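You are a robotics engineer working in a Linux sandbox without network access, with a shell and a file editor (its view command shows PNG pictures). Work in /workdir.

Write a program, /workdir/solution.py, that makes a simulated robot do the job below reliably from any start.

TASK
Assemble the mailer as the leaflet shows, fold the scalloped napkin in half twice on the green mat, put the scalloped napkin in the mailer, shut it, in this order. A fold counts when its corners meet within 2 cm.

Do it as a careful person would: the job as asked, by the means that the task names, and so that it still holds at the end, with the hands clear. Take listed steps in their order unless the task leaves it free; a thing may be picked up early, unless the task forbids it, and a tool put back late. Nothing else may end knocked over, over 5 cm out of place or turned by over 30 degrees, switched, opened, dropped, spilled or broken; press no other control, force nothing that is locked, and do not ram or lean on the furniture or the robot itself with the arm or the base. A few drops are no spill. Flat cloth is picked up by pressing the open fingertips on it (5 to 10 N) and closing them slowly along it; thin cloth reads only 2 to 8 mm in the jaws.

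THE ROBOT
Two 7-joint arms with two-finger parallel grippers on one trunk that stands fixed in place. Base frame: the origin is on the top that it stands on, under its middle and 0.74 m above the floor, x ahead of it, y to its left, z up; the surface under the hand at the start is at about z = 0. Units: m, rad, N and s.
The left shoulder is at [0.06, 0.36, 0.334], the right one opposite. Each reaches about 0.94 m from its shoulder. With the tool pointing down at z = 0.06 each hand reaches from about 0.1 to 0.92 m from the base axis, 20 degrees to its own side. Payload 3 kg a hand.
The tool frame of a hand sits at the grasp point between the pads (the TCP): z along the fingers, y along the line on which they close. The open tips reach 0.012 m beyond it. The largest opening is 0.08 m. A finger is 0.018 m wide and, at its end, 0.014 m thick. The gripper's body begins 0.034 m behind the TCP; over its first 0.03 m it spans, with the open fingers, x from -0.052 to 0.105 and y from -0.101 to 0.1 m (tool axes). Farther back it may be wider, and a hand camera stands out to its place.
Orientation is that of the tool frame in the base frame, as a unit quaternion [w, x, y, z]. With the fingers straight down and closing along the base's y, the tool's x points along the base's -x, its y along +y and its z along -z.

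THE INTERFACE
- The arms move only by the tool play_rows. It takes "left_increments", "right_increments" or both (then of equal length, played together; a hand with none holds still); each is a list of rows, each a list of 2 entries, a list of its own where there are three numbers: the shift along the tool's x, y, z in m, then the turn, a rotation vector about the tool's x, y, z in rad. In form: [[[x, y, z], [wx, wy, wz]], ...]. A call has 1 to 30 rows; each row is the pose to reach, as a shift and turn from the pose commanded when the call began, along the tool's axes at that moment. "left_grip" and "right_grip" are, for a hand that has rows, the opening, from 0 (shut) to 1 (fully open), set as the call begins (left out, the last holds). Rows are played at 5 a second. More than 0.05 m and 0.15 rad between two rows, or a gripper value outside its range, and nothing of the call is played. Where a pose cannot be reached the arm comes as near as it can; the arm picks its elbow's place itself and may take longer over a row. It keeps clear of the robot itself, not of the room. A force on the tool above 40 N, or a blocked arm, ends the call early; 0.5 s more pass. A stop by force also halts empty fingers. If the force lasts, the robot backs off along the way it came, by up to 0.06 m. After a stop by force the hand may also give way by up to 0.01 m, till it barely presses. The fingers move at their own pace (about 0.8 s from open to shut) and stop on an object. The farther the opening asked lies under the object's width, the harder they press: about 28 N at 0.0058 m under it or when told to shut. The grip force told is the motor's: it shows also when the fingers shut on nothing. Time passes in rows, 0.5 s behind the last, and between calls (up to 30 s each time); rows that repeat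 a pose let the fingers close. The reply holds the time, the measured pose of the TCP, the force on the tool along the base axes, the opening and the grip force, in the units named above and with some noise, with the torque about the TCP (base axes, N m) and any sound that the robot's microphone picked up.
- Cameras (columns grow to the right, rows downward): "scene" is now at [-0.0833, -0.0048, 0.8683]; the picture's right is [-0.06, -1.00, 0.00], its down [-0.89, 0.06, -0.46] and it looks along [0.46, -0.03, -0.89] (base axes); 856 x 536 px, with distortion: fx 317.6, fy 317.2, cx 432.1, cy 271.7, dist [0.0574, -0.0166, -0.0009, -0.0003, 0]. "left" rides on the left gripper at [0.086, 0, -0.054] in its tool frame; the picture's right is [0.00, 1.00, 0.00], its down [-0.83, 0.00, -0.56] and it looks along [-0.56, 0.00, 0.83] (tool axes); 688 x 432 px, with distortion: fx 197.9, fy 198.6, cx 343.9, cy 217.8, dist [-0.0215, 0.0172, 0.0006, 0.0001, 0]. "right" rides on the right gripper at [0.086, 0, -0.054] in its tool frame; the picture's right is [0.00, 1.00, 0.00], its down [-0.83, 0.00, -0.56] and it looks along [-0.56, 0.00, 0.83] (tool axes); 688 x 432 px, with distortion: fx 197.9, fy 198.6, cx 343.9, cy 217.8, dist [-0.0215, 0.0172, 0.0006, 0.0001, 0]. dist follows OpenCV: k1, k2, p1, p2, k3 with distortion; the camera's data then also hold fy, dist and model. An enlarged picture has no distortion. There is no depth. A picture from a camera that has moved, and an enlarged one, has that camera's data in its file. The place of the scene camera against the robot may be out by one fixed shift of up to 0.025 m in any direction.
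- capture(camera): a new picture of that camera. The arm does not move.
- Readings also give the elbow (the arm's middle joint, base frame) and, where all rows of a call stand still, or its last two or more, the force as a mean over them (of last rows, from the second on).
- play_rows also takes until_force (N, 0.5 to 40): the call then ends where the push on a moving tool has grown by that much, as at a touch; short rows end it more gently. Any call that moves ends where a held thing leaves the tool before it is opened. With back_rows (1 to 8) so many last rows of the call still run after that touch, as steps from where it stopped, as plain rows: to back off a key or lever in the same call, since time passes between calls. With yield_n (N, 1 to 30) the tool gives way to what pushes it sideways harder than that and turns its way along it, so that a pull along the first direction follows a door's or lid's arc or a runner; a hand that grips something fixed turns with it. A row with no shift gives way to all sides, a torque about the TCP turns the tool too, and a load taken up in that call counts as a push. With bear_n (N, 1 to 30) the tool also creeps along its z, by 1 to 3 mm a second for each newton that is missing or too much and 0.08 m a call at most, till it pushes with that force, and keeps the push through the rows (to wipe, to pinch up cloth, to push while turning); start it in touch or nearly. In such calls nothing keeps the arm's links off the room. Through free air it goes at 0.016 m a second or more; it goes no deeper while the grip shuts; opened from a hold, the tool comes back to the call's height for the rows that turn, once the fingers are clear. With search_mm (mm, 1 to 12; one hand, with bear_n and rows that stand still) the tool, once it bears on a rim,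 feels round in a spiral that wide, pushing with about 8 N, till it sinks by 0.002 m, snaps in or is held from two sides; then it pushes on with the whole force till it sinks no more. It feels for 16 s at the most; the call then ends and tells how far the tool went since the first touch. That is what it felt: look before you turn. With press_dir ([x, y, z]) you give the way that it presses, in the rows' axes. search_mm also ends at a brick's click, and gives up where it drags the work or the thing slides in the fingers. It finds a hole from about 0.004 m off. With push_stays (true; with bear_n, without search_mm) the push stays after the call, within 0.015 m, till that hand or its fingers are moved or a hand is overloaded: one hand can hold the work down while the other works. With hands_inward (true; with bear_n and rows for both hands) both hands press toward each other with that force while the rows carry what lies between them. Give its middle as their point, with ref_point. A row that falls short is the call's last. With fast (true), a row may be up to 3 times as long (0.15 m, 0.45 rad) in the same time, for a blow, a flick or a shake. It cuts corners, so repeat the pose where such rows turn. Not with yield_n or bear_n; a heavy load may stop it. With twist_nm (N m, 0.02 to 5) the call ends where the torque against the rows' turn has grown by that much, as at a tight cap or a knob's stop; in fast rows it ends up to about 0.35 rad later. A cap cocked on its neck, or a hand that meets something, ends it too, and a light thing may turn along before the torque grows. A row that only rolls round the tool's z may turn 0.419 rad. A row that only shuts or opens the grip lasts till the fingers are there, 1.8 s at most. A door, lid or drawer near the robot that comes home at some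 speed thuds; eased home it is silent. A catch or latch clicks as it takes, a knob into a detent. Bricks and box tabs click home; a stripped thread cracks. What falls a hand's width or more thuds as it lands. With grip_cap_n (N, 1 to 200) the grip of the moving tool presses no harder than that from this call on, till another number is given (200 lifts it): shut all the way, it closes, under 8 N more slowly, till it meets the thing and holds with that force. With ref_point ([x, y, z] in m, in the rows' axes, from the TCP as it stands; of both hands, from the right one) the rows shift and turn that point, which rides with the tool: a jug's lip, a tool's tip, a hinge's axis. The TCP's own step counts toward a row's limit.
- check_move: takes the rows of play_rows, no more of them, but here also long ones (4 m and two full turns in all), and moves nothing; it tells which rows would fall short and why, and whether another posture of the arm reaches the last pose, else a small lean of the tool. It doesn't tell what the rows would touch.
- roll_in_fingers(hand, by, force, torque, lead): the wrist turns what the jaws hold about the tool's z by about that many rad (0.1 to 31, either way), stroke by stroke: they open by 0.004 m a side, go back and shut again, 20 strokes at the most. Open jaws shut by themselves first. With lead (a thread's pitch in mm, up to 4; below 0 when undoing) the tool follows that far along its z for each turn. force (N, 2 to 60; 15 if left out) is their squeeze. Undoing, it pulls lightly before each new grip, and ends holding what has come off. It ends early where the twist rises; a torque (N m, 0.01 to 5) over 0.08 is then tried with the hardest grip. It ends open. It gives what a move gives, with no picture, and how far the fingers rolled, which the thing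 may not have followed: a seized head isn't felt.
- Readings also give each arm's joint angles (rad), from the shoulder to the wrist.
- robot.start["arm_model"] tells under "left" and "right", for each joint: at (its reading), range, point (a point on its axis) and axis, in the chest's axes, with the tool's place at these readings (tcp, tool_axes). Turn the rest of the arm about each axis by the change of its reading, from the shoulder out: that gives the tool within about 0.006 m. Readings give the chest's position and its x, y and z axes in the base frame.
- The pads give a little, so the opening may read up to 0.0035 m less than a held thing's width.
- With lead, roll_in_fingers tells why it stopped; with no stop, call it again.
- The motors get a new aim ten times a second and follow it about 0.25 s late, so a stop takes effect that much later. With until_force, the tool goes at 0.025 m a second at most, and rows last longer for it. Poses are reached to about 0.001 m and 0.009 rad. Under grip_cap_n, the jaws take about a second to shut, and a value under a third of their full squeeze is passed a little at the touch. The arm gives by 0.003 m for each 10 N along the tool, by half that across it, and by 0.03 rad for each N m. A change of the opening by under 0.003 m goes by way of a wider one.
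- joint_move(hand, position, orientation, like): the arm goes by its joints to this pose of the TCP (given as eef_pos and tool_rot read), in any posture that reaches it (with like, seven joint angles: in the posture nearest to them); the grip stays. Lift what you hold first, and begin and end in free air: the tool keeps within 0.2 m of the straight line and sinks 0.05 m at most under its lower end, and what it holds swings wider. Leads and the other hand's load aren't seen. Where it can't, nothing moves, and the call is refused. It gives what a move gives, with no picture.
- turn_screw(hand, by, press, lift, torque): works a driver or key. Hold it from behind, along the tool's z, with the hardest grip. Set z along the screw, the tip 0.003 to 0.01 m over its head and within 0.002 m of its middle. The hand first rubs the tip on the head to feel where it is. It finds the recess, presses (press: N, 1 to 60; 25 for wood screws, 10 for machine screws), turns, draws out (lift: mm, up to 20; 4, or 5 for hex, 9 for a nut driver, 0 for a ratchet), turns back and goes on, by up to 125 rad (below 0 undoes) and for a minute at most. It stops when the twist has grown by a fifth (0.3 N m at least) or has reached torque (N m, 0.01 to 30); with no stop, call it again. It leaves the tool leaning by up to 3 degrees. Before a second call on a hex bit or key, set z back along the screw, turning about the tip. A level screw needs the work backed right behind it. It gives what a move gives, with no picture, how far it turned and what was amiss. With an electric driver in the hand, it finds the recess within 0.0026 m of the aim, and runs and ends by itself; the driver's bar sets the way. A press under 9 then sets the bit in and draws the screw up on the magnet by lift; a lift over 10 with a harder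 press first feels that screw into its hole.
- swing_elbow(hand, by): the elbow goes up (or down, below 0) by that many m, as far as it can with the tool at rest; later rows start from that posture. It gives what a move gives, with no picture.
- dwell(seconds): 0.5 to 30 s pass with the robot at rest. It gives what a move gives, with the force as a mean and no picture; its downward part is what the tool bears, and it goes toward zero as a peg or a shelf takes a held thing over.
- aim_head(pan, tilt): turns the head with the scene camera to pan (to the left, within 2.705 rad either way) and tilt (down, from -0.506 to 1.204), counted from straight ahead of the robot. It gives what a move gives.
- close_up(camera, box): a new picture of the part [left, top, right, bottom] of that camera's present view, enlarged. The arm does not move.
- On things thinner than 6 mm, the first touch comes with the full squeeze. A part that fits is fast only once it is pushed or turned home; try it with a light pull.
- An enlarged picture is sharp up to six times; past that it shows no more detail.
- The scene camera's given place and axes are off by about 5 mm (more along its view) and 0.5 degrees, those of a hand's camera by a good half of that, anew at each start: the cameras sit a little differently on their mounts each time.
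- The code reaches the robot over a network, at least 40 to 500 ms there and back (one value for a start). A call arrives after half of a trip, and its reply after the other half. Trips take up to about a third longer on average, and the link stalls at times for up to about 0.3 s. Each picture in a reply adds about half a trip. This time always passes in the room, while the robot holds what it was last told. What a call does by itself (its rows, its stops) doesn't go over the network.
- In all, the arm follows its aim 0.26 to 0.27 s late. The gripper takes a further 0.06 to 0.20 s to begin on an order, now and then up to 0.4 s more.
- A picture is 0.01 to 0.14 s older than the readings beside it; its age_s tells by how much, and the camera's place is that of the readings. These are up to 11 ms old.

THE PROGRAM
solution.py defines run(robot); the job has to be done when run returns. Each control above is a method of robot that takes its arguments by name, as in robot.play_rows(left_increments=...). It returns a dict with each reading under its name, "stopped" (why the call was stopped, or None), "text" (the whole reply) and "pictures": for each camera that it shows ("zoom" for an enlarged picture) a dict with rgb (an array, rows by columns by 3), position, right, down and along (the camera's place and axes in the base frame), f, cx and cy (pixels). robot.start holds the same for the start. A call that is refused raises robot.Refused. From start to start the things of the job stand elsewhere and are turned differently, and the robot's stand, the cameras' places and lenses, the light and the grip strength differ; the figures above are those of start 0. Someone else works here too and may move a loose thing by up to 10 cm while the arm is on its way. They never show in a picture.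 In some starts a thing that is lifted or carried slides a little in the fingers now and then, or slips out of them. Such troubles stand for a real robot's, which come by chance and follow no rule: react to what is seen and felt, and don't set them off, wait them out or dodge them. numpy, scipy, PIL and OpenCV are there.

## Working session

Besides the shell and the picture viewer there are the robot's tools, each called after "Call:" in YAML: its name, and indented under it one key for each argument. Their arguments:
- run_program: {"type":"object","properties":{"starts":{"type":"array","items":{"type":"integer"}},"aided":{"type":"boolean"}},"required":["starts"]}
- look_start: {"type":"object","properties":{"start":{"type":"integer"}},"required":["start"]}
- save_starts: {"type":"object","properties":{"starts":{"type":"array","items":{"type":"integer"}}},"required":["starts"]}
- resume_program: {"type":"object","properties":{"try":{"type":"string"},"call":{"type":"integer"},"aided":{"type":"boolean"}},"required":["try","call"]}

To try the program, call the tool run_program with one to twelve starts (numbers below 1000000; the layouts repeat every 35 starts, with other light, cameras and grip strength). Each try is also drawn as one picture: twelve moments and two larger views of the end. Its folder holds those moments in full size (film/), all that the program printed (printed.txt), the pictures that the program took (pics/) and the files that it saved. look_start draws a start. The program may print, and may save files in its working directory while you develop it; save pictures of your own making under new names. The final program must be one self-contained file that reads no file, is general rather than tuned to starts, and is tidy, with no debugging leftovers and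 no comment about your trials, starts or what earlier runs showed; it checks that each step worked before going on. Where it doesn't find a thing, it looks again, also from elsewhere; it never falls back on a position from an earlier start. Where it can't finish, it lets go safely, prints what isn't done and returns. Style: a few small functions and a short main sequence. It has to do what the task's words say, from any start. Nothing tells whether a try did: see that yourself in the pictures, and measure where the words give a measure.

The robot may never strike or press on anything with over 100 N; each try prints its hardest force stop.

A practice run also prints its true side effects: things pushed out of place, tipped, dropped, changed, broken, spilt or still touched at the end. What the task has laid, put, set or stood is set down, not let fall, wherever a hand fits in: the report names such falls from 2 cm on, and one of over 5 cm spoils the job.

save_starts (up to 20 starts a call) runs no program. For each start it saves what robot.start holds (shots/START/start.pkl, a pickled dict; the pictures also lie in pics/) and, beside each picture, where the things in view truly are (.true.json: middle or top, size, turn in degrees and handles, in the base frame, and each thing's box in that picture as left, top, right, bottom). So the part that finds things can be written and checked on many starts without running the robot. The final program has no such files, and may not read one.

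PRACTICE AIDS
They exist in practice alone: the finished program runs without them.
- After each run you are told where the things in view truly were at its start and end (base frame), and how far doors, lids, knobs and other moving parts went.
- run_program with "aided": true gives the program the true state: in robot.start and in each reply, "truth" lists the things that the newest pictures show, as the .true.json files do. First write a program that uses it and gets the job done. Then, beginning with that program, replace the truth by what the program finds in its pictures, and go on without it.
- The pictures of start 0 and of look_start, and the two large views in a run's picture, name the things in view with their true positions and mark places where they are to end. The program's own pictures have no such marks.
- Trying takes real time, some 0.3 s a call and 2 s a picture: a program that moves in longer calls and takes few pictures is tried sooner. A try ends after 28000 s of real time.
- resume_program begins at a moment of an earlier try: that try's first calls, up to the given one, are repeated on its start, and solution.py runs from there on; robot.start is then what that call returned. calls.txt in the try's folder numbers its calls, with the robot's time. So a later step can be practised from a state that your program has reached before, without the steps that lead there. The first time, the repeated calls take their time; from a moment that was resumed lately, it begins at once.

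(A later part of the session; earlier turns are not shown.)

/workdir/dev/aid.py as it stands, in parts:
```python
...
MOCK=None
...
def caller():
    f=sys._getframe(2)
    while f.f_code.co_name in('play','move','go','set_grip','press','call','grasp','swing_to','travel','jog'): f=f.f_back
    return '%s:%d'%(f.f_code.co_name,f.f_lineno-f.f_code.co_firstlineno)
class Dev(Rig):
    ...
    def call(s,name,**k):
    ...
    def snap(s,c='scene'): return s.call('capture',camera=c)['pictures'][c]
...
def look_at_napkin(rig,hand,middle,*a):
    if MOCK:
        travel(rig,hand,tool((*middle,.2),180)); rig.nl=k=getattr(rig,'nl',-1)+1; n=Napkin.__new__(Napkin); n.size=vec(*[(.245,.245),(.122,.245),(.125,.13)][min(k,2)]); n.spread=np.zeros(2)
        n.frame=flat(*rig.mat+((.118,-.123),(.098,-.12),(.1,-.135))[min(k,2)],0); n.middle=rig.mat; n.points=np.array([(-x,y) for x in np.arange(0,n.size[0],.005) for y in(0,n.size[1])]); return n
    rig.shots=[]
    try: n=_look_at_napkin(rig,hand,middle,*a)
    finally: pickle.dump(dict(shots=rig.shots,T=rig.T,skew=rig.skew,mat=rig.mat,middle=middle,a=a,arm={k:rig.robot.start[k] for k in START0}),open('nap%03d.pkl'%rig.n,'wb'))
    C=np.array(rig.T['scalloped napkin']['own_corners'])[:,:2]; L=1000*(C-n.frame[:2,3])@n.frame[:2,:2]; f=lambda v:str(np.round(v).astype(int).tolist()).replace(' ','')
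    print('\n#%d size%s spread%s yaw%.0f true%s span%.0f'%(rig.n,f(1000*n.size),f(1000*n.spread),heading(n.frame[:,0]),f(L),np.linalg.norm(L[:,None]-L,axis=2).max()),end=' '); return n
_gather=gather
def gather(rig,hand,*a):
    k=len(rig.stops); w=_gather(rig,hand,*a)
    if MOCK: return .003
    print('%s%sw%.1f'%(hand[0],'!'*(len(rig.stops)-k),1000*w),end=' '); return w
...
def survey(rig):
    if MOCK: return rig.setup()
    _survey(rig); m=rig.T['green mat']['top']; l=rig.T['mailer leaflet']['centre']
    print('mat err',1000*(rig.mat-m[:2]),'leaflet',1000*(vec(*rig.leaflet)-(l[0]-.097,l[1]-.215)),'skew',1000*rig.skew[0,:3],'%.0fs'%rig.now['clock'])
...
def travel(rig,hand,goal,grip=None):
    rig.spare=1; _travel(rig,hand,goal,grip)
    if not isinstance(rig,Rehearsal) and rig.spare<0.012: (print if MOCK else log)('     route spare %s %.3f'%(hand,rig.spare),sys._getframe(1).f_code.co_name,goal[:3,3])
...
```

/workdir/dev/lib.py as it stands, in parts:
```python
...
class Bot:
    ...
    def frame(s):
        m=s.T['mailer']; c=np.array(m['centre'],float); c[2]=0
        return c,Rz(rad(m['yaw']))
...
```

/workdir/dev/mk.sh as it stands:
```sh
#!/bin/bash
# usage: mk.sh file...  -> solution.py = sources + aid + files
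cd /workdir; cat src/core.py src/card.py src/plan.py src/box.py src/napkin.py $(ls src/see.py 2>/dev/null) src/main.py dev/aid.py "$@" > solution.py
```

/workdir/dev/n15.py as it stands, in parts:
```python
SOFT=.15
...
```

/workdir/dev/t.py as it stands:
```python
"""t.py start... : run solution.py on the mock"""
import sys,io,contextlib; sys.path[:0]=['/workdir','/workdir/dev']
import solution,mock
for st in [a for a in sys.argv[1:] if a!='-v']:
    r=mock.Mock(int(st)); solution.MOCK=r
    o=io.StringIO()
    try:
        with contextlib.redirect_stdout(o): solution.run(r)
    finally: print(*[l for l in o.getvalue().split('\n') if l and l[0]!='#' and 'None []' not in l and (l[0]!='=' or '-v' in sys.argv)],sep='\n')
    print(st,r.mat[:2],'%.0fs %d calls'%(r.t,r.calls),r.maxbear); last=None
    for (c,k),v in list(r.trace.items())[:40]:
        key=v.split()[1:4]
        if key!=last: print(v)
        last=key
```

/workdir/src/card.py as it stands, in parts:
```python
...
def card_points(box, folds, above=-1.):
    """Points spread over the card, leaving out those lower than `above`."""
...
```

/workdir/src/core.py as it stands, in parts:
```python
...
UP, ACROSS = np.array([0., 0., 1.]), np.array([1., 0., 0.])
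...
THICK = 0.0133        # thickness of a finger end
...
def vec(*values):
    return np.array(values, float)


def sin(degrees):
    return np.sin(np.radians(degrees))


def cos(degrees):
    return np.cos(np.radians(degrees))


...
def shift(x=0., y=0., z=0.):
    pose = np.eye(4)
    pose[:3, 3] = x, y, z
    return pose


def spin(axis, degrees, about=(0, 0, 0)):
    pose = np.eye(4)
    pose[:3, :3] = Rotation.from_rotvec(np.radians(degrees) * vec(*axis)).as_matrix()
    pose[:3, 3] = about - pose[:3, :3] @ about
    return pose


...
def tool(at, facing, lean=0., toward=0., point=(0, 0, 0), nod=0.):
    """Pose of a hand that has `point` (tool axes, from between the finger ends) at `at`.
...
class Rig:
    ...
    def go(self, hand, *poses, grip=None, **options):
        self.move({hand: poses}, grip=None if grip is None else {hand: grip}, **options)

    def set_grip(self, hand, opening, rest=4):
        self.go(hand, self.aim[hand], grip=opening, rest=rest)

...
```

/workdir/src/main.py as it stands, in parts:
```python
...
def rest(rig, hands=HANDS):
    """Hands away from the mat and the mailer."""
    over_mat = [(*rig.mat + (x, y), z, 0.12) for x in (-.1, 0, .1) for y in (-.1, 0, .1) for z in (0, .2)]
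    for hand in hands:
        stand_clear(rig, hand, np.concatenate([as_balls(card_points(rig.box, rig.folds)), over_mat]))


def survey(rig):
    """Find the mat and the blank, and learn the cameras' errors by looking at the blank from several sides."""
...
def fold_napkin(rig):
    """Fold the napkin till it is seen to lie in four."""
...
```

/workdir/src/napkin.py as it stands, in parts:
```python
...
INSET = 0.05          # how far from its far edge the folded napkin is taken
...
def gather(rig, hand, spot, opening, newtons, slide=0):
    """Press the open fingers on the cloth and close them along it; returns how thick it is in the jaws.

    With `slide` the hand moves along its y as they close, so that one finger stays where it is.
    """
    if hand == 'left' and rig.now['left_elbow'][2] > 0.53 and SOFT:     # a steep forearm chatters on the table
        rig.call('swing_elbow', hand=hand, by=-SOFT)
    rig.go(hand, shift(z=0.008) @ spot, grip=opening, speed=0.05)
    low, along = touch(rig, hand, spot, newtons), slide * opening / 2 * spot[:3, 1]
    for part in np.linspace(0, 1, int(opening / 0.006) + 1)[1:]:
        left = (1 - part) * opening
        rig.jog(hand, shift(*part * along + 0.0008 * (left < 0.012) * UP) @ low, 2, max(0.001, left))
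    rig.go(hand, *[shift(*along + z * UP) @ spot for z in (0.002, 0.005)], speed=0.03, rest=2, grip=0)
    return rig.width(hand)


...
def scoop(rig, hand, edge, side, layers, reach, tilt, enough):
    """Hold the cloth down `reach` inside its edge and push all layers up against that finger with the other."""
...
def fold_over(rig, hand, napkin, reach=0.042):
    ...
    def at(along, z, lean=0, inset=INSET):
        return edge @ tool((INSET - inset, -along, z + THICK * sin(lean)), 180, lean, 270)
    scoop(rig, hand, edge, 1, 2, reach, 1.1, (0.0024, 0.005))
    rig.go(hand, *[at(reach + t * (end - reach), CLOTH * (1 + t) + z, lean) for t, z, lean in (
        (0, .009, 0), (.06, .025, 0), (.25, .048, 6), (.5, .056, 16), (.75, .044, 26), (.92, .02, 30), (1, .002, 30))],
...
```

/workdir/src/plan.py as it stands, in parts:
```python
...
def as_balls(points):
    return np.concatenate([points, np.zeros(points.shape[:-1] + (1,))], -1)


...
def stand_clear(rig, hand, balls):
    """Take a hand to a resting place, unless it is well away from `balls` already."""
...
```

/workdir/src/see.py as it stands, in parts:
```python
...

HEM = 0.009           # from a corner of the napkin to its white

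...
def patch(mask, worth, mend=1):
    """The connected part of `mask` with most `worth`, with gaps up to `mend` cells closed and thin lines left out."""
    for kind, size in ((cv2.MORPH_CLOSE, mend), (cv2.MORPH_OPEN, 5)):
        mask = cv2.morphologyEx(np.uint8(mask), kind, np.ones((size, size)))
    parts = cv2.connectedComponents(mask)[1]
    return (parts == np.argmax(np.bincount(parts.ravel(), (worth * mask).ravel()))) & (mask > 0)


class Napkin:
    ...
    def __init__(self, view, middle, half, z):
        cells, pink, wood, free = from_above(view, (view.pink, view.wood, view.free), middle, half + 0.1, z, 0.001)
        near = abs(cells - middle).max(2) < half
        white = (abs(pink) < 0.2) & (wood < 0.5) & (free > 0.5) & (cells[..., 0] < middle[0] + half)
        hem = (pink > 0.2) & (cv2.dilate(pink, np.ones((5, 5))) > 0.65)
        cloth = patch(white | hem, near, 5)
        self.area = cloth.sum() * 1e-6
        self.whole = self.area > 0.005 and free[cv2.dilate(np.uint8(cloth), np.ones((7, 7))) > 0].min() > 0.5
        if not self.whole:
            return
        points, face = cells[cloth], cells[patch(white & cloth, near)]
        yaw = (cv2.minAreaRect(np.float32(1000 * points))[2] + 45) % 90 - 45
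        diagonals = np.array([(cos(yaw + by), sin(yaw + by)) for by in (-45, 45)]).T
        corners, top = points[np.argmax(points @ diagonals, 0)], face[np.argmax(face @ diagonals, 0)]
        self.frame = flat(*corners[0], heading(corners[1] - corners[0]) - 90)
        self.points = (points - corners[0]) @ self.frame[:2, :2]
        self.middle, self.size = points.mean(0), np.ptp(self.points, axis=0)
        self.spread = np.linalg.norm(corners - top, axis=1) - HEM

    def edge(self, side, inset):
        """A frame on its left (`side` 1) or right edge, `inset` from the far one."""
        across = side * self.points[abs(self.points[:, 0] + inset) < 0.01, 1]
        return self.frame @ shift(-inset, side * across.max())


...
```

View /tmp/a.png

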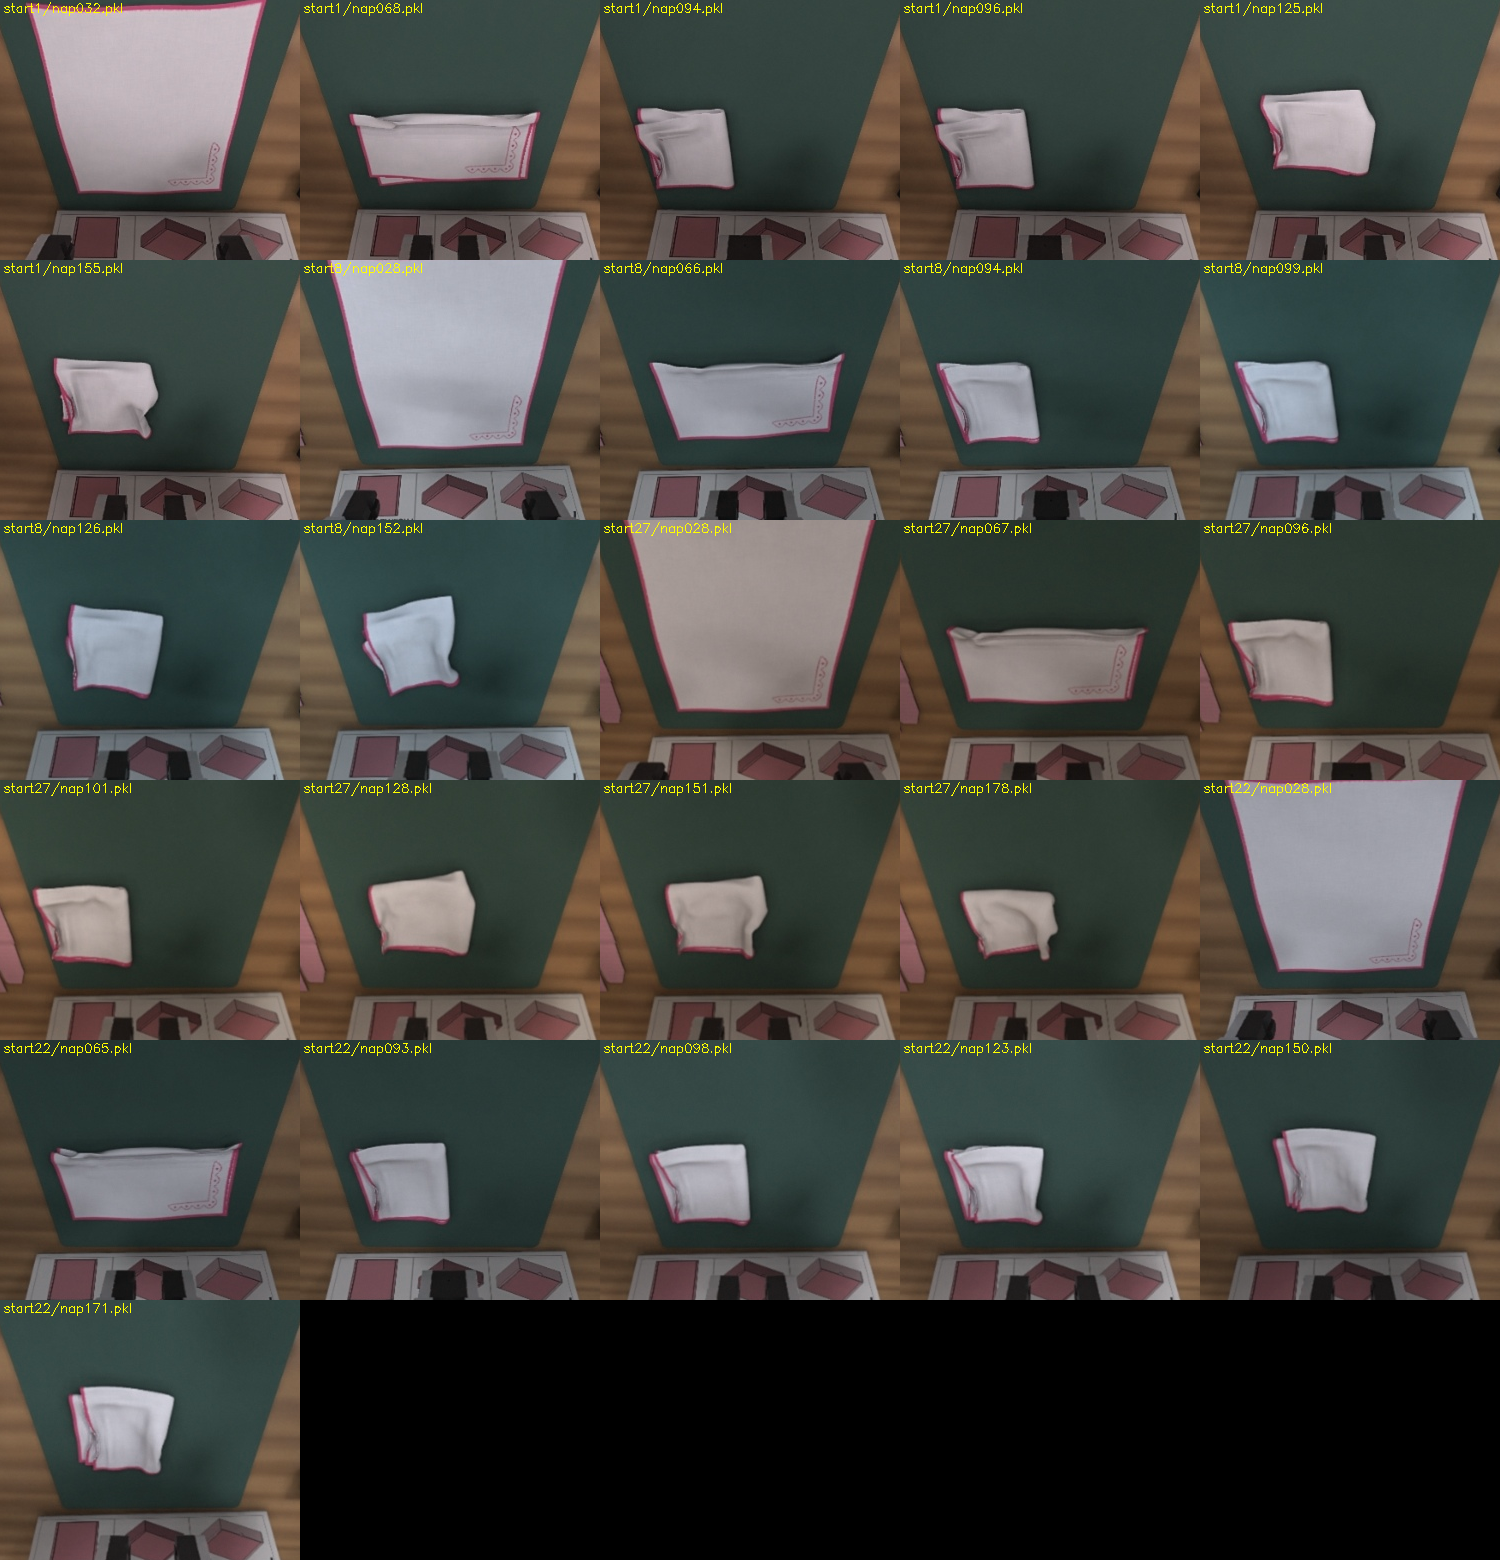

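```bash
cd /workdir && python3 - <<'EOF'
def sub(path,a,b,n=1):
    s=open(path).read(); assert s.count(a)>=1,(path,a); open(path,'w').write(s.replace(a,b,n))
sub('src/napkin.py','''    if hand == 'left' and rig.now['left_elbow'][2] > 0.53 and SOFT:     # a steep forearm chatters on the table
        rig.call('swing_elbow', hand=hand, by=-SOFT)
''','''    if np.hypot(*(spot[:2, 3] - rig.arms[hand].points[0, :2])) < 0.48 and rig.now[hand + '_elbow'][2] > 0.54:
        rig.call('swing_elbow', hand=hand, by=-0.12)     # a steep forearm chatters on the table
''')
sub('src/napkin.py','''        return edge @ tool((INSET - inset, -along,''','''        return edge @ tool((INSET - inset + 0.004 * (along - reach) / (end - reach), -along,''')
sub('src/napkin.py''',' z + THICK * sin(lean)), 180, lean, 270)\n    scoop',' z + THICK * sin(lean)),\n                           180, lean, 270)\n    scoop')
sub('src/see.py','''        cloth = patch(white | hem, near, 5)
''','''        cloth = cv2.erode(np.uint8(patch(white | hem, near, 5)), np.ones((7, 7))) > 0     # less its glow
''')
sub('src/see.py','np.ones((7, 7))) > 0].min()','np.ones((13, 13))) > 0].min()')
sub('src/see.py','HEM = 0.009 ','HEM = 0.007 ')
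sub('src/main.py','''    over_mat = [(*rig.mat + (x, y), z, 0.12) for x in (-.1, 0, .1) for y in (-.1, 0, .1) for z in (0, .2)]
    for hand in hands:
        stand_clear(rig, hand, np.concatenate([as_balls(card_points(rig.box, rig.folds)), over_mat]))
''','''    for hand in hands:
        across = (-0.5, -0.3, -0.1, 0.1) if hand == 'left' else (-0.1, 0.1)
        over_mat = [(*rig.mat + (x, y), z, 0.12) for x in (-0.1, 0, 0.1) for y in across for z in (0, 0.2)]
        stand_clear(rig, hand, np.concatenate([as_balls(card_points(rig.box, rig.folds)), over_mat]))
''')
sub('dev/aid.py',"""    print('\\n#%d size%s""","""    print('\\n#%d size%s""")
sub('dev/aid.py',"'travel','jog')","'travel','jog','_c')")
EOF
cat > dev/n16.py <<'EOF'
KEY={133:'a0',114:'b0',70:'c0',181:'d0',87:'a1',216:'b1',137:'c1',179:'d1',204:'a2',84:'b2',118:'c2',273:'d2'}
def rel(r,tag):
    if MOCK: return
    r.snap('right'); t=r.T['scalloped napkin']
    if t['n']<r.n: r.snap(); t=r.T['scalloped napkin']
    C=np.array(t['own_corners']); print(tag+str(np.round(1000*(C[1:]-C[0])[:,:2]).astype(int).tolist()).replace(' ','')+'%.0f'%(1000*np.linalg.norm(C[:,None]-C,axis=2).max()),end=' ')
def transfer(r,kind,release):
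    n=look_at_napkin(r,'right',r.mat); print('\n ',kind,release,end=' '); rel(r,'0'); h='right'
    if kind in'ab':
        E=n.edge(1,.06); reach,tilt=((.044,1.2),(.058,1.))[kind=='b']; length=.122-reach
    if kind=='c':
        band=n.points[abs(n.points[:,1]-.062)<.02 if not MOCK else slice(None),0]; E=n.frame@shift(band.min()+.002,.062)@spin(UP,90); reach,tilt=.044,1.5; length=.12-reach
    if kind=='d':
        p=n.points[np.argmax(n.points@(-1,1))]; E=n.frame@shift(*p)@spin(UP,45); reach=.026; length=.142; P=lambda on,z:E@tool((0,-on,z),90)
        travel(r,h,P(reach,.024),.08)
        if gather(r,h,P(reach,.003),.08,5)<.0023: r.set_grip(h,.06); r.go(h,P(reach,.05)); return
    else:
        P=lambda on,z:E@tool((0,-on,z),180)
        try: scoop(r,h,E,1,4,reach,tilt,(.0023,.02))
        except Failed: return
    rel(r,'G'); r.go(h,*[P(reach+on*length,z) for on,z in((0,.022),(.3,.85*length),(1,length+.05))],speed=.1,rest=2)
    way=-E[:3,1]; mid=vec(*r.mat+(.01,-.03),0); side=way*(kind!='d')
    spot=shift(*mid-E[:3,3]-way*(.085 if kind=='d' else .061))@P(reach,0); drag=.022; z=(.015,.015,.0065)[release]
    r.go(h,shift(*(length+drag)*way+(length+.05)*UP)@spot,speed=.1,rest=2)
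    r.go(h,*[shift(*(length+drag)*(1-sin(t))*way+((length-z+.003)*cos(t)+z)*UP)@spot for t in range(0,91,15)],speed=.06,rest=1); rel(r,'L')
    low=r.aim[h]
    for w in (.02,) if release==0 else (.014,.024,.036,reach+.006 if kind!='d' else .06):
        r.go(h,shift(*-w/2*side)@low,grip=w,rest=1)
    r.go(h,shift(z=.05)@r.aim[h],speed=.06); rel(r,'R')
@guarded
def run(r):
    yaw=r.T['mailer']['yaw']%360 if 'mailer' in r.T else 133; kind,k=KEY[min(KEY,key=lambda k:abs(k-yaw))]
    survey(r); fold_napkin(r); rest(r,['left'])
    for i in range(3): transfer(r,kind,(int(k)+i)%3)
    r.call('aim_head',pan=0,tilt=-.5); r.snap()
_swing=Dev.call
def _c(s,name,**k):
    r=_swing(s,name,**k)
    if name=='swing_elbow' and not MOCK: print('el',np.round(r[k['hand']+'_elbow'],2),end=' ')
    return r
Dev.call=_c
EOF
sed -i "s/    if MOCK: return rig.setup()/    if MOCK:\n        rig.setup(); rig.go('left',shift(-.04,0,.05)@rig.aim['left']); t=apply(rig.box,(0,.03,0))\n        for hand,sides in(('right',((260,240,280),(110,130,90))),('left',((200,180,220),(50,70,30)))):\n            stand_clear(rig,other(hand),np.array([(*t[:2],z,.2) for z in(.1,.3,.5)]))\n            for facings in sides: go_to_view(rig,hand,t,facings)\n        return/" dev/aid.py
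dev/mk.sh dev/n16.py && python3 dev/t.py 0 1 2 5 8 22 10 27 4 6 7 20 2>&1 | grep -v "fold_by_ridge" | cut -c1-150 | tr '\n' ';'
```

```text
  a 0 ;  a 1 ;  a 2 stops;0 [0.37 0.08] 302s 175 calls 0;  b 0 ;  b 1 ;  b 2 stops;1 [0.37 0.03] 306s 181 calls 0;  c 0 ;  c 1 ;  c 2 stops;2 [0.37 0.18] 312s 178 calls 0;  d 0 ;  d 1 ;  d 2 stops;5 [0.37 0.13] 336s 195 calls 0;  a 1 ;  a 2 ;  a 0 stops;8 [0.37 0.23] 302s 173 calls 0;  b 1 ;  b 2 ;  b 0 stops;22 [0.37 0.28] 302s 179 calls 0;  c 1 ;  c 2 ;  c 0 stops;10 [0.37 0.18] 312s 177 calls 0;  d 1 ;  d 2 ;  d 0 stops;27 [0.37 0.23] 337s 194 calls 0;  a 2 ;  a 0 ;  a 1 stops;4 [0.32 0.13] 301s 174 calls 0;  b 2 ;  b 0 ;  b 1 stops;6 [0.32 0.08] 307s 180 calls 0;  c 2 ;  c 0 ;  c 1 stops;7 [0.32 0.13] 314s 178 calls 0;  d 2 ;  d 0 ;  d 1 stops;20 [0.32 0.03] 345s 197 calls 0;
```

Call:
run_program:
  starts: [0,1,2,5,8,22,10,27,4,6,7,20]
  aided: true

```text
start 0: the program ran to its end; ended at 323 s after 213 calls; force stops 0; side effects: none; picture: runs/069_start0/film.png
truly, at the start (base frame, m): mailer middle [0.413, -0.335, 0.002], turned 133.0 degrees; scalloped napkin middle [0.366, 0.079, 0.003], its own corners [[0.237, 0.201, 0.004], [0.243, -0.044, 0.004], [0.49, -0.039, 0.004], [0.484, 0.205, 0.004]], 100% lying open; green mat top [0.37, 0.08, 0.003], turned -90.0 degrees; mailer inside top [0.41, -0.338, 0.003], turned 133.0 degrees; mailer leaflet middle [0.647, 0.063, 0.133], turned -90.0 degrees; mailer left outer wall middle [0.497, -0.425, 0.002], turned to 0.0 degrees (shut 90.0, open 0.0); mailer front wall middle [0.494, -0.26, 0.002], turned to 0.0 degrees (shut 90.0, open 0.0); mailer back wall middle [0.332, -0.41, 0.002], turned to -0.0 degrees (shut 90.0, open 0.0); mailer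 left wall top middle [0.515, -0.445, 0.002], turned to 0.0 degrees (shut 90.0, open 0.0); mailer right outer wall middle [0.33, -0.245, 0.002], turned to 0.0 degrees (shut 90.0, open 0.0); mailer left inner wall middle [0.534, -0.464, 0.002], turned to 0.0 degrees (shut 90.0, open 0.0); mailer left front ear middle [0.584, -0.358, 0.002], turned to -0.0 degrees (shut 90.0, open 0.0); mailer left back ear middle [0.425, -0.507, 0.002], turned to 0.0 degrees (shut 90.0, open 0.0); mailer right wall top middle [0.311, -0.225, 0.002], turned to 0.0 degrees (shut 90.0, open 0.0); mailer right front ear middle [0.402, -0.163, 0.002], turned to -0.0 degrees (shut 90.0, open 0.0); mailer right back ear middle [0.242, -0.312, 0.002], turned to 0.0 degrees (shut 90.0, open 0.0)
truly, at the end (base frame, m): mailer middle [0.413, -0.335, 0.002], turned 133.0 degrees; scalloped napkin middle [0.368, 0.066, 0.01], its own corners [[0.439, 0.026, 0.009], [0.425, 0.011, 0.004], [0.429, 0.017, 0.005], [0.438, 0.025, 0.007]], 23% lying open; green mat top [0.37, 0.08, 0.003], turned -90.0 degrees; mailer inside top [0.41, -0.338, 0.003], turned 133.0 degrees; mailer right front ear middle [0.402, -0.163, 0.002], turned to -0.0 degrees (shut 90.0, open 0.0); mailer leaflet middle [0.647, 0.063, 0.133], turned -90.0 degrees; round seal middle [0.437, 0.375, 0.05], turned -90.0 degrees; seal block middle [0.465, 0.375, 0.025], turned -90.0 degrees; teal hemmed napkin middle [0.294, 0.386, 0.002], its own corners [[0.229, 0.443, 0.001], [0.228, 0.438, 0.002], [0.233, 0.439, 0.003], [0.234, 0.441, 0.003]], 27% lying open; mailer right inner wall middle [0.293, -0.206, 0.002], turned to 0.0 degrees (shut 90.0, open 0.0); mailer right wall top middle [0.311, -0.225, 0.002], turned to 0.0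 degrees (shut 90.0, open 0.0); mailer right outer wall middle [0.33, -0.245, 0.002], turned to 0.0 degrees (shut 90.0, open 0.0); purple hemmed napkin middle [0.454, 0.531, 0.002], its own corners [[0.391, 0.591, 0.001], [0.39, 0.585, 0.002], [0.395, 0.586, 0.003], [0.396, 0.588, 0.003]], 27% lying open; mailer front wall middle [0.494, -0.26, 0.002], turned to 0.0 degrees (shut 90.0, open 0.0); mailer right back ear middle [0.242, -0.312, 0.002], turned to 0.0 degrees (shut 90.0, open 0.0)
truly, parts that move: mailer left outer wall turns from 90 (shut) to 0 (open) degrees: 0 at the start, 0 to 0 on the way, 0 at the end; mailer front wall turns from 90 (shut) to 0 (open) degrees: 0 at the start, 0 to 0 on the way, 0 at the end; mailer back wall turns from 90 (shut) to 0 (open) degrees: -0 at the start, -0 to -0 on the way, -0 at the end; mailer left wall top turns from 90 (shut) to 0 (open) degrees: 0 at the start, 0 to 0 on the way, 0 at the end; mailer right outer wall turns from 90 (shut) to 0 (open) degrees: 0 at the start, 0 to 0 on the way, 0 at the end; mailer left inner wall turns from 90 (shut) to 0 (open) degrees: 0 at the start, 0 to 0 on the way, 0 at the end; mailer left front ear turns from 90 (shut) to 0 (open) degrees: -0 at the start, -0 to -0 on the way, -0 at the end; mailer left back ear turns from 90 (shut) to 0 (open) degrees: 0 at the start, 0 to 0 on the way, 0 at the end
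mat err [-1.  1.] leaflet [-18.   5.] skew [-9.455 -6.67   4.077] 31s

#30 size[249,250] spread[6,5] yaw2 true[[-248,246],[-250,1],[-3,-2],[-1,242]] span349 el [ 0.33 -0.39  0.51] rw1.7 el [0.01 0.1  0.52] lw1.9 
#70 size[127,251] spread[4,4] yaw2 true[[0,244],[-3,-1],[-1,0],[-3,244]] span245 rw2.2 folding the napkin: the fingers did not get all layers of the napkin

#94 size[134,244] spread[5,-7] yaw5 true[[-6,237],[-6,-2],[-4,-1],[-2,240]] span242 rw2.7 
#121 size[144,133] spread[8,9] yaw5 true[[-7,2],[-23,-3],[-22,-6],[-9,0]] span17 
#123 size[144,131] spread[8,9] yaw5 true[[-7,2],[-23,-2],[-22,-6],[-9,0]] span17 
  a 0 0[[-15,-6],[-14,-9],[-1,-2]]17 rw3.1 G[[-14,-6],[-12,-9],[0,-1]]16 L[[-11,-7],[-10,-8],[0,-1]]14 R[[-12,-7],[-10,-9],[0,-1]]15 
#151 size[138,122] spread[3,2] yaw5 true[[-6,0],[-18,-6],[-16,-8],[-6,-1]] span14 
  a 1 0[[-12,-7],[-10,-9],[0,-1]]15 rw3.5 G[[-11,-7],[-9,-9],[1,0]]14 L[[-13,-13],[-9,-6],[1,1]]20 R[[-13,-13],[-9,-6],[0,0]]20 
#182 size[143,128] spread[3,2] yaw10 true[[-7,0],[-22,-11],[-17,-5],[-7,0]] span18 
  a 2 0[[-13,-13],[-9,-6],[0,0]]20 rw3.7 G[[-13,-14],[-8,-7],[0,2]]21 L[[-13,-11],[-9,-5],[0,2]]19 R[[-14,-15],[-10,-9],[-1,-1]]21 stops

start 1: the program ran to its end; ended at 304 s after 226 calls; force stops 0; side effects: none; picture: runs/069_start1/film.png
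truly, at the start (base frame, m): mailer middle [0.314, -0.428, 0.002], turned 114.0 degrees; scalloped napkin middle [0.366, 0.029, 0.003], its own corners [[0.238, 0.151, 0.004], [0.244, -0.094, 0.004], [0.49, -0.089, 0.004], [0.484, 0.155, 0.004]], 100% lying open; green mat top [0.37, 0.03, 0.003], turned -90.0 degrees; mailer inside top [0.31, -0.429, 0.003], turned 114.0 degrees; mailer leaflet middle [0.628, 0.073, 0.133], turned -91.0 degrees; mailer front wall middle [0.415, -0.384, 0.002], turned to 0.0 degrees (shut 90.0, open 0.0); mailer right outer wall middle [0.265, -0.316, 0.002], turned to 0.0 degrees (shut 90.0, open 0.0); mailer right front ear middle [0.361, -0.261, 0.002], turned to -0.0 degrees (shut 90.0, open 0.0); mailer left outer wall middle [0.363, -0.54, 0.002], turned to 0.0 degrees (shut 90.0, open 0.0); mailer right wall top middle [0.254, -0.29, 0.002], turned to 0.0 degrees (shut 90.0, open 0.0); mailer left front ear middle [0.468, -0.507, 0.002], turned to -0.0 degrees (shut 90.0, open 0.0); mailer back wall middle [0.213, -0.472, 0.002], turned to -0.0 degrees (shut 90.0, open 0.0); mailer left wall top middle [0.374, -0.565, 0.002], turned to 0.0 degrees (shut 90.0, open 0.0); mailer right inner wall middle [0.243, -0.266, 0.002], turned to 0.0 degrees (shut 90.0, open 0.0); mailer left inner wall middle [0.385, -0.59, 0.002], turned to 0.0 degrees (shut 90.0, open 0.0); mailer right back ear middle [0.16, -0.349, 0.002], turned to 0.0 degrees (shut 90.0, open 0.0)
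truly, at the end (base frame, m): mailer middle [0.314, -0.428, 0.002], turned 114.0 degrees; scalloped napkin middle [0.372, 0.012, 0.013], its own corners [[0.434, -0.043, 0.012], [0.427, 0.004, 0.004], [0.423, -0.029, 0.004], [0.429, -0.047, 0.005]], 21% lying open; green mat top [0.37, 0.03, 0.003], turned -90.0 degrees; mailer inside top [0.31, -0.429, 0.003], turned 114.0 degrees; mailer leaflet middle [0.628, 0.073, 0.133], turned -91.0 degrees; round seal middle [0.437, 0.325, 0.05], turned -90.0 degrees; seal block middle [0.465, 0.325, 0.025], turned -90.0 degrees; mailer right front ear middle [0.361, -0.261, 0.002], turned to -0.0 degrees (shut 90.0, open 0.0); teal hemmed napkin middle [0.294, 0.336, 0.002], its own corners [[0.229, 0.393, 0.001], [0.228, 0.388, 0.002], [0.233, 0.389, 0.003], [0.234, 0.391, 0.003]], 27% lying open; mailer right inner wall middle [0.243, -0.266, 0.002], turned to 0.0 degrees (shut 90.0, open 0.0); mailer right wall top middle [0.254, -0.29, 0.002], turned to 0.0 degrees (shut 90.0, open 0.0); purple hemmed napkin middle [0.454, 0.481, 0.002], its own corners [[0.391, 0.541, 0.001], [0.39, 0.535, 0.002], [0.395, 0.536, 0.003], [0.396, 0.538, 0.003]], 27% lying open; mailer right outer wall middle [0.265, -0.316, 0.002], turned to 0.0 degrees (shut 90.0, open 0.0); mailer front wall middle [0.415, -0.384, 0.002], turned to 0.0 degrees (shut 90.0, open 0.0); mailer right back ear middle [0.16, -0.349, 0.002], turned to 0.0 degrees (shut 90.0, open 0.0)
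truly, parts that move: mailer front wall turns from 90 (shut) to 0 (open) degrees: 0 at the start, 0 to 0 on the way, 0 at the end; mailer right outer wall turns from 90 (shut) to 0 (open) degrees: 0 at the start, 0 to 0 on the way, 0 at the end; mailer right front ear turns from 90 (shut) to 0 (open) degrees: -0 at the start, -0 to -0 on the way, -0 at the end; mailer left outer wall turns from 90 (shut) to 0 (open) degrees: 0 at the start, 0 to 0 on the way, 0 at the end; mailer right wall top turns from 90 (shut) to 0 (open) degrees: 0 at the start, 0 to 0 on the way, 0 at the end; mailer left front ear turns from 90 (shut) to 0 (open) degrees: -0 at the start, -0 to -0 on the way, -0 at the end; mailer back wall turns from 90 (shut) to 0 (open) degrees: -0 at the start, -0 to -0 on the way, -0 at the end; mailer left wall top turns from 90 (shut) to 0 (open) degrees: 0 at the start, 0 to 0 on the way, 0 at the end
mat err [-3.  1.] leaflet [-1.  3.] skew [-5.985 -7.848 16.624] 28s

#32 size[253,251] spread[5,4] yaw2 true[[-245,247],[-249,2],[-3,-2],[0,242]] span348 el [ 0.31 -0.38  0.55] rw1.3 el [0.29 0.41 0.56] lw1.7 
#76 size[119,254] spread[4,7] yaw3 true[[0,250],[2,5],[-3,0],[2,244]] span250 rw7.2 folding the napkin: the fingers did not get all layers of the napkin

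#101 size[122,250] spread[5,14] yaw5 true[[-3,247],[2,3],[-4,-1],[4,242]] span248 rw3.0 
#127 size[132,142] spread[6,2] yaw1 true[[-7,6],[-8,46],[-13,37],[-6,4]] span42 
#129 size[131,142] spread[5,3] yaw1 true[[-7,5],[-8,45],[-13,36],[-6,3]] span42 
  b 0 0[[-1,40],[-6,31],[1,-2]]42 rw3.9 G[[-1,39],[-7,28],[0,-2]]41 L[[1,39],[-7,25],[-1,-3]]42 R[[1,39],[-7,26],[-1,-3]]42 
#162 size[135,143] spread[7,2] yaw7 true[[-10,6],[-4,44],[-14,32],[-11,3]] span42 
  b 1 0[[1,39],[-7,26],[-1,-3]]42 rw4.0 G[[-2,31],[-10,16],[-4,-8]]39 L[[-5,33],[-8,18],[-8,-6]]39 R[[-4,35],[-8,20],[-7,-4]]39 
#195 size[131,128] spread[6,1] yaw4 true[[-7,3],[-9,38],[-14,24],[-15,0]] span39 
  b 2 0[[-4,35],[-8,20],[-7,-4]]39 rw4.7 G[[-3,29],[-7,15],[-5,-6]]35 L[[-4,45],[-11,11],[-6,-7]]52 R[[-7,47],[-11,14],[-5,-4]]51 stops #38 fold_by_ridge:6

start 2: the program ran to its end; ended at 331 s after 198 calls; force stops 0; side effects: none; picture: runs/069_start2/film.png
truly, at the start (base frame, m): mailer middle [0.329, -0.228, 0.002], turned 70.0 degrees; scalloped napkin middle [0.366, 0.179, 0.003], its own corners [[0.238, 0.3, 0.004], [0.243, 0.056, 0.004], [0.49, 0.06, 0.004], [0.484, 0.305, 0.004]], 100% lying open; green mat top [0.37, 0.18, 0.003], turned -90.0 degrees; mailer inside top [0.325, -0.227, 0.003], turned 70.0 degrees; mailer leaflet middle [0.628, 0.223, 0.133], turned -88.0 degrees; mailer front wall middle [0.433, -0.266, 0.002], turned to 0.0 degrees (shut 90.0, open 0.0); mailer left front ear middle [0.385, -0.391, 0.002], turned to -0.0 degrees (shut 90.0, open 0.0); mailer right front ear middle [0.478, -0.14, 0.002], turned to -0.0 degrees (shut 90.0, open 0.0); mailer left outer wall middle [0.287, -0.343, 0.002], turned to 0.0 degrees (shut 90.0, open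 0.0); mailer right outer wall middle [0.371, -0.113, 0.002], turned to 0.0 degrees (shut 90.0, open 0.0); mailer left wall top middle [0.277, -0.369, 0.002], turned to 0.0 degrees (shut 90.0, open 0.0); mailer right wall top middle [0.381, -0.087, 0.002], turned to 0.0 degrees (shut 90.0, open 0.0); mailer left inner wall middle [0.268, -0.394, 0.002], turned to 0.0 degrees (shut 90.0, open 0.0); round seal middle [0.437, 0.475, 0.05], turned -90.0 degrees; mailer right inner wall middle [0.39, -0.062, 0.002], turned to 0.0 degrees (shut 90.0, open 0.0); seal block middle [0.465, 0.475, 0.025], turned -90.0 degrees
truly, at the end (base frame, m): mailer middle [0.329, -0.228, 0.002], turned 70.0 degrees; scalloped napkin middle [0.378, 0.144, 0.009], its own corners [[0.431, 0.092, 0.01], [0.406, 0.107, 0.004], [0.444, 0.088, 0.004], [0.451, 0.09, 0.006]], 26% lying open; green mat top [0.37, 0.18, 0.003], turned -90.0 degrees; mailer inside top [0.325, -0.227, 0.003], turned 70.0 degrees; mailer right inner wall middle [0.39, -0.062, 0.002], turned to 0.0 degrees (shut 90.0, open 0.0); mailer right back ear middle [0.273, -0.065, 0.002], turned to 0.0 degrees (shut 90.0, open 0.0); mailer right wall top middle [0.381, -0.087, 0.002], turned to 0.0 degrees (shut 90.0, open 0.0); mailer right outer wall middle [0.371, -0.113, 0.002], turned to 0.0 degrees (shut 90.0, open 0.0); mailer right lid wing middle [0.154, -0.052, 0.002], turned to 0.0 degrees (shut 90.0, open 0.0); mailer leaflet middle [0.628, 0.223, 0.133], turned -88.0 degrees; seal block middle [0.465, 0.475, 0.025], turned -90.0 degrees; teal hemmed napkin middle [0.295, 0.485, 0.002], its own corners [[0.229, 0.543, 0.001], [0.228, 0.538, 0.002], [0.233, 0.538, 0.003], [0.234, 0.541, 0.003]], 27% lying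 open; mailer right front ear middle [0.478, -0.14, 0.002], turned to -0.0 degrees (shut 90.0, open 0.0); mailer back wall middle [0.225, -0.19, 0.002], turned to -0.0 degrees (shut 90.0, open 0.0); mailer lid middle [0.123, -0.152, 0.002], turned to 0.0 degrees (shut 90.0, open 0.0); mailer tuck flap middle [0.024, -0.116, 0.002], turned to 0.0 degrees (shut 90.0, open 0.0)
truly, parts that move: mailer front wall turns from 90 (shut) to 0 (open) degrees: 0 at the start, 0 to 0 on the way, 0 at the end; mailer left front ear turns from 90 (shut) to 0 (open) degrees: -0 at the start, -0 to -0 on the way, -0 at the end; mailer right front ear turns from 90 (shut) to 0 (open) degrees: -0 at the start, -0 to -0 on the way, -0 at the end; mailer left outer wall turns from 90 (shut) to 0 (open) degrees: 0 at the start, 0 to 0 on the way, 0 at the end; mailer right outer wall turns from 90 (shut) to 0 (open) degrees: 0 at the start, 0 to 0 on the way, 0 at the end; mailer left wall top turns from 90 (shut) to 0 (open) degrees: 0 at the start, 0 to 0 on the way, 0 at the end; mailer right wall top turns from 90 (shut) to 0 (open) degrees: 0 at the start, 0 to 0 on the way, 0 at the end; mailer left inner wall turns from 90 (shut) to 0 (open) degrees: 0 at the start, 0 to 0 on the way, 0 at the end
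mat err [1. 1.] leaflet [3. 1.] skew [14.669 -3.941  5.57 ] 34s

#30 size[239,250] spread[-6,-7] yaw1 true[[-235,236],[-236,-8],[11,-10],[11,235]] span348 rw1.9 el [0.06 0.09 0.52] lw1.8 
#69 size[140,258] spread[7,5] yaw7 true[[2,244],[-21,0],[-2,-1],[13,243]] span245 rw3.0 
#97 size[148,132] spread[8,16] yaw4 true[[-3,5],[-28,1],[-9,-5],[12,5]] span40 
#99 size[148,132] spread[8,17] yaw4 true[[-3,5],[-28,1],[-9,-5],[12,5]] span40 
  c 0 0[[-24,-6],[-5,-10],[15,1]]40 rw3.4 G[[-19,-8],[0,-11],[19,0]]39 L[[-26,10],[-1,-8],[17,2]]44 R[[-27,9],[-1,-9],[17,1]]45 
#132 size[145,132] spread[20,26] yaw7 true[[-18,1],[-43,13],[-20,-8],[-1,0]] span45 
  c 1 0[[-27,9],[-1,-9],[17,1]]45 r!w3.7 G[[-25,12],[3,-11],[20,-1]]47 L[[-37,10],[-2,-11],[15,-3]]54 R[[-37,9],[-2,-11],[15,-2]]53 
#167 size[149,126] spread[20,28] yaw5 true[[-16,4],[-52,16],[-19,-7],[-1,1]] span53 
  c 2 0[[-37,9],[-2,-11],[15,-2]]53 rw4.0 G[[-33,12],[3,-10],[20,-2]]55 L[[-28,15],[10,-5],[19,-2]]50 R[[-25,15],[13,-4],[20,-2]]48 stops #150 gather:11

start 5: the program ran to its end; ended at 364 s after 231 calls; force stops 2, the hardest at 40 N; side effects: none; picture: runs/069_start5/film.png
truly, at the start (base frame, m): mailer middle [0.286, -0.244, 0.002], turned -179.0 degrees; scalloped napkin middle [0.366, 0.129, 0.003], its own corners [[0.238, 0.25, 0.004], [0.243, 0.006, 0.004], [0.49, 0.01, 0.004], [0.484, 0.255, 0.004]], 100% lying open; green mat top [0.37, 0.13, 0.003], turned -90.0 degrees; mailer inside top [0.286, -0.248, 0.003], turned -179.0 degrees; mailer leaflet middle [0.64, 0.131, 0.133], turned -88.0 degrees; mailer left back ear middle [0.422, -0.35, 0.002], turned to 0.0 degrees (shut 90.0, open 0.0); mailer left lid wing middle [0.396, -0.466, 0.002], turned to 0.0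 degrees (shut 90.0, open 0.0); mailer left inner wall middle [0.463, -0.24, 0.002], turned to 0.0 degrees (shut 90.0, open 0.0); mailer left wall top middle [0.436, -0.24, 0.002], turned to 0.0 degrees (shut 90.0, open 0.0); mailer left outer wall middle [0.409, -0.241, 0.002], turned to 0.0 degrees (shut 90.0, open 0.0); mailer back wall middle [0.289, -0.355, 0.002], turned to -0.0 degrees (shut 90.0, open 0.0); round seal middle [0.437, 0.425, 0.05], turned -90.0 degrees; mailer lid middle [0.291, -0.463, 0.002], turned to 0.0 degrees (shut 90.0, open 0.0); seal block middle [0.465, 0.425, 0.025], turned -90.0 degrees; mailer left front ear middle [0.417, -0.132, 0.002], turned to -0.0 degrees (shut 90.0, open 0.0); mailer tuck flap middle [0.293, -0.569, 0.002], turned to 0.0 degrees (shut 90.0, open 0.0)
truly, at the end (base frame, m): mailer middle [0.286, -0.244, 0.002], turned -179.0 degrees; scalloped napkin middle [0.367, 0.131, 0.023], its own corners [[0.433, 0.085, 0.009], [0.395, 0.117, 0.004], [0.42, 0.099, 0.004], [0.408, 0.083, 0.008]], 16% lying open; mailer inside top [0.286, -0.248, 0.003], turned -179.0 degrees; mailer front wall middle [0.284, -0.134, 0.002], turned to 0.0 degrees (shut 90.0, open 0.0); mailer left front ear middle [0.417, -0.132, 0.002], turned to -0.0 degrees (shut 90.0, open 0.0); mailer leaflet middle [0.64, 0.131, 0.133], turned -88.0 degrees; mailer right front ear middle [0.15, -0.138, 0.002], turned to -0.0 degrees (shut 90.0, open 0.0); mailer left outer wall middle [0.409, -0.241, 0.002], turned to 0.0 degrees (shut 90.0, open 0.0); mailer left wall top middle [0.436, -0.24, 0.002], turned to 0.0 degrees (shut 90.0, open 0.0); mailer left inner wall middle [0.463, -0.24, 0.002], turned to 0.0 degrees (shut 90.0, open 0.0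); mailer right outer wall middle [0.164, -0.247, 0.002], turned to 0.0 degrees (shut 90.0, open 0.0); mailer right wall top middle [0.136, -0.247, 0.002], turned to 0.0 degrees (shut 90.0, open 0.0); mailer right inner wall middle [0.109, -0.248, 0.002], turned to 0.0 degrees (shut 90.0, open 0.0)
truly, parts that move: mailer left back ear turns from 90 (shut) to 0 (open) degrees: 0 at the start, 0 to 0 on the way, 0 at the end; mailer left lid wing turns from 90 (shut) to 0 (open) degrees: 0 at the start, 0 to 0 on the way, 0 at the end; mailer left inner wall turns from 90 (shut) to 0 (open) degrees: 0 at the start, 0 to 0 on the way, 0 at the end; mailer left wall top turns from 90 (shut) to 0 (open) degrees: 0 at the start, 0 to 0 on the way, 0 at the end; mailer left outer wall turns from 90 (shut) to 0 (open) degrees: 0 at the start, 0 to 0 on the way, 0 at the end; mailer back wall turns from 90 (shut) to 0 (open) degrees: -0 at the start, -0 to -0 on the way, -0 at the end; mailer lid turns from 90 (shut) to 0 (open) degrees: 0 at the start, 0 to 0 on the way, 0 at the end; mailer left front ear turns from 90 (shut) to 0 (open) degrees: -0 at the start, -0 to -0 on the way, -0 at the end
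mat err [ 1. -1.] leaflet [-9.  1.] skew [-20.91   13.7     6.324] 31s

#30 size[253,251] spread[4,4] yaw2 true[[-246,248],[-247,4],[0,1],[0,246]] span348 rw1.6 el [0.03 0.09 0.52] lw1.5 
#69 size[118,255] spread[4,7] yaw2 true[[1,251],[2,6],[-3,0],[3,245]] span251 rw7.2 folding the napkin: the fingers did not get all layers of the napkin

#92 size[121,257] spread[4,0] yaw4 true[[-7,248],[3,5],[-1,1],[4,244]] span247 rw2.9 
#121 size[138,147] spread[13,24] yaw-5 true[[-17,14],[-11,47],[-12,30],[-7,5]] span42 
#123 size[138,147] spread[13,19] yaw-5 true[[-17,14],[-10,47],[-12,31],[-7,5]] span42 
  d 0 0[[9,32],[6,16],[9,-10]]42 rw2.9 G[[5,37],[4,21],[7,-1]]39 L[[-9,27],[3,17],[5,-4]]34 R[[-7,31],[4,21],[4,-1]]34 
#157 size[131,139] spread[6,-3] yaw10 true[[-8,5],[-15,41],[-4,21],[0,-1]] span44 
  d 1 0[[-14,34],[1,16],[9,-4]]45 r!!w3.0 G[[-9,34],[6,16],[9,-3]]41 L[[-7,36],[9,17],[7,-2]]41 R[[-17,33],[4,19],[7,0]]41 
#195 size[130,115] spread[4,9] yaw8 true[[-6,2],[-19,37],[0,21],[1,1]] span41 
  d 2 0[[-17,33],[4,19],[7,0]]41 rw3.5 G[[-28,29],[-5,13],[-1,-3]]43 L[[-39,29],[-12,12],[-24,-4]]49 R[[-38,32],[-13,14],[-25,-2]]50 stops #171 gather:11 #177 gather:11

start 8: the program ran to its end; ended at 285 s after 187 calls; force stops 0; side effects: none; picture: runs/069_start8/film.png
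truly, at the start (base frame, m): mailer middle [0.394, -0.209, 0.002], turned 87.0 degrees; scalloped napkin middle [0.366, 0.229, 0.003], its own corners [[0.237, 0.351, 0.004], [0.243, 0.106, 0.004], [0.49, 0.111, 0.004], [0.484, 0.355, 0.004]], 100% lying open; green mat top [0.37, 0.23, 0.003], turned -90.0 degrees; mailer inside top [0.39, -0.209, 0.003], turned 87.0 degrees; mailer leaflet middle [0.631, 0.242, 0.133], turned -88.0 degrees; mailer front wall middle [0.505, -0.215, 0.002], turned to 0.0 degrees (shut 90.0, open 0.0); mailer left front ear middle [0.497, -0.349, 0.002], turned to -0.0 degrees (shut 90.0, open 0.0); mailer left outer wall middle [0.388, -0.331, 0.002], turned to 0.0 degrees (shut 90.0, open 0.0); mailer right front ear middle [0.511, -0.081, 0.002], turned to -0.0 degrees (shut 90.0, open 0.0); mailer left wall top middle [0.387, -0.359, 0.002], turned to 0.0 degrees (shut 90.0, open 0.0); mailer left inner wall middle [0.385, -0.386, 0.002], turned to 0.0 degrees (shut 90.0, open 0.0); mailer right outer wall middle [0.401, -0.087, 0.002], turned to 0.0 degrees (shut 90.0, open 0.0); mailer right wall top middle [0.402, -0.059, 0.002], turned to 0.0 degrees (shut 90.0, open 0.0); mailer back wall middle [0.284, -0.203, 0.002], turned to -0.0 degrees (shut 90.0, open 0.0); mailer right inner wall middle [0.404, -0.033, 0.002], turned to 0.0 degrees (shut 90.0, open 0.0); round seal middle [0.437, 0.525, 0.05], turned -90.0 degrees
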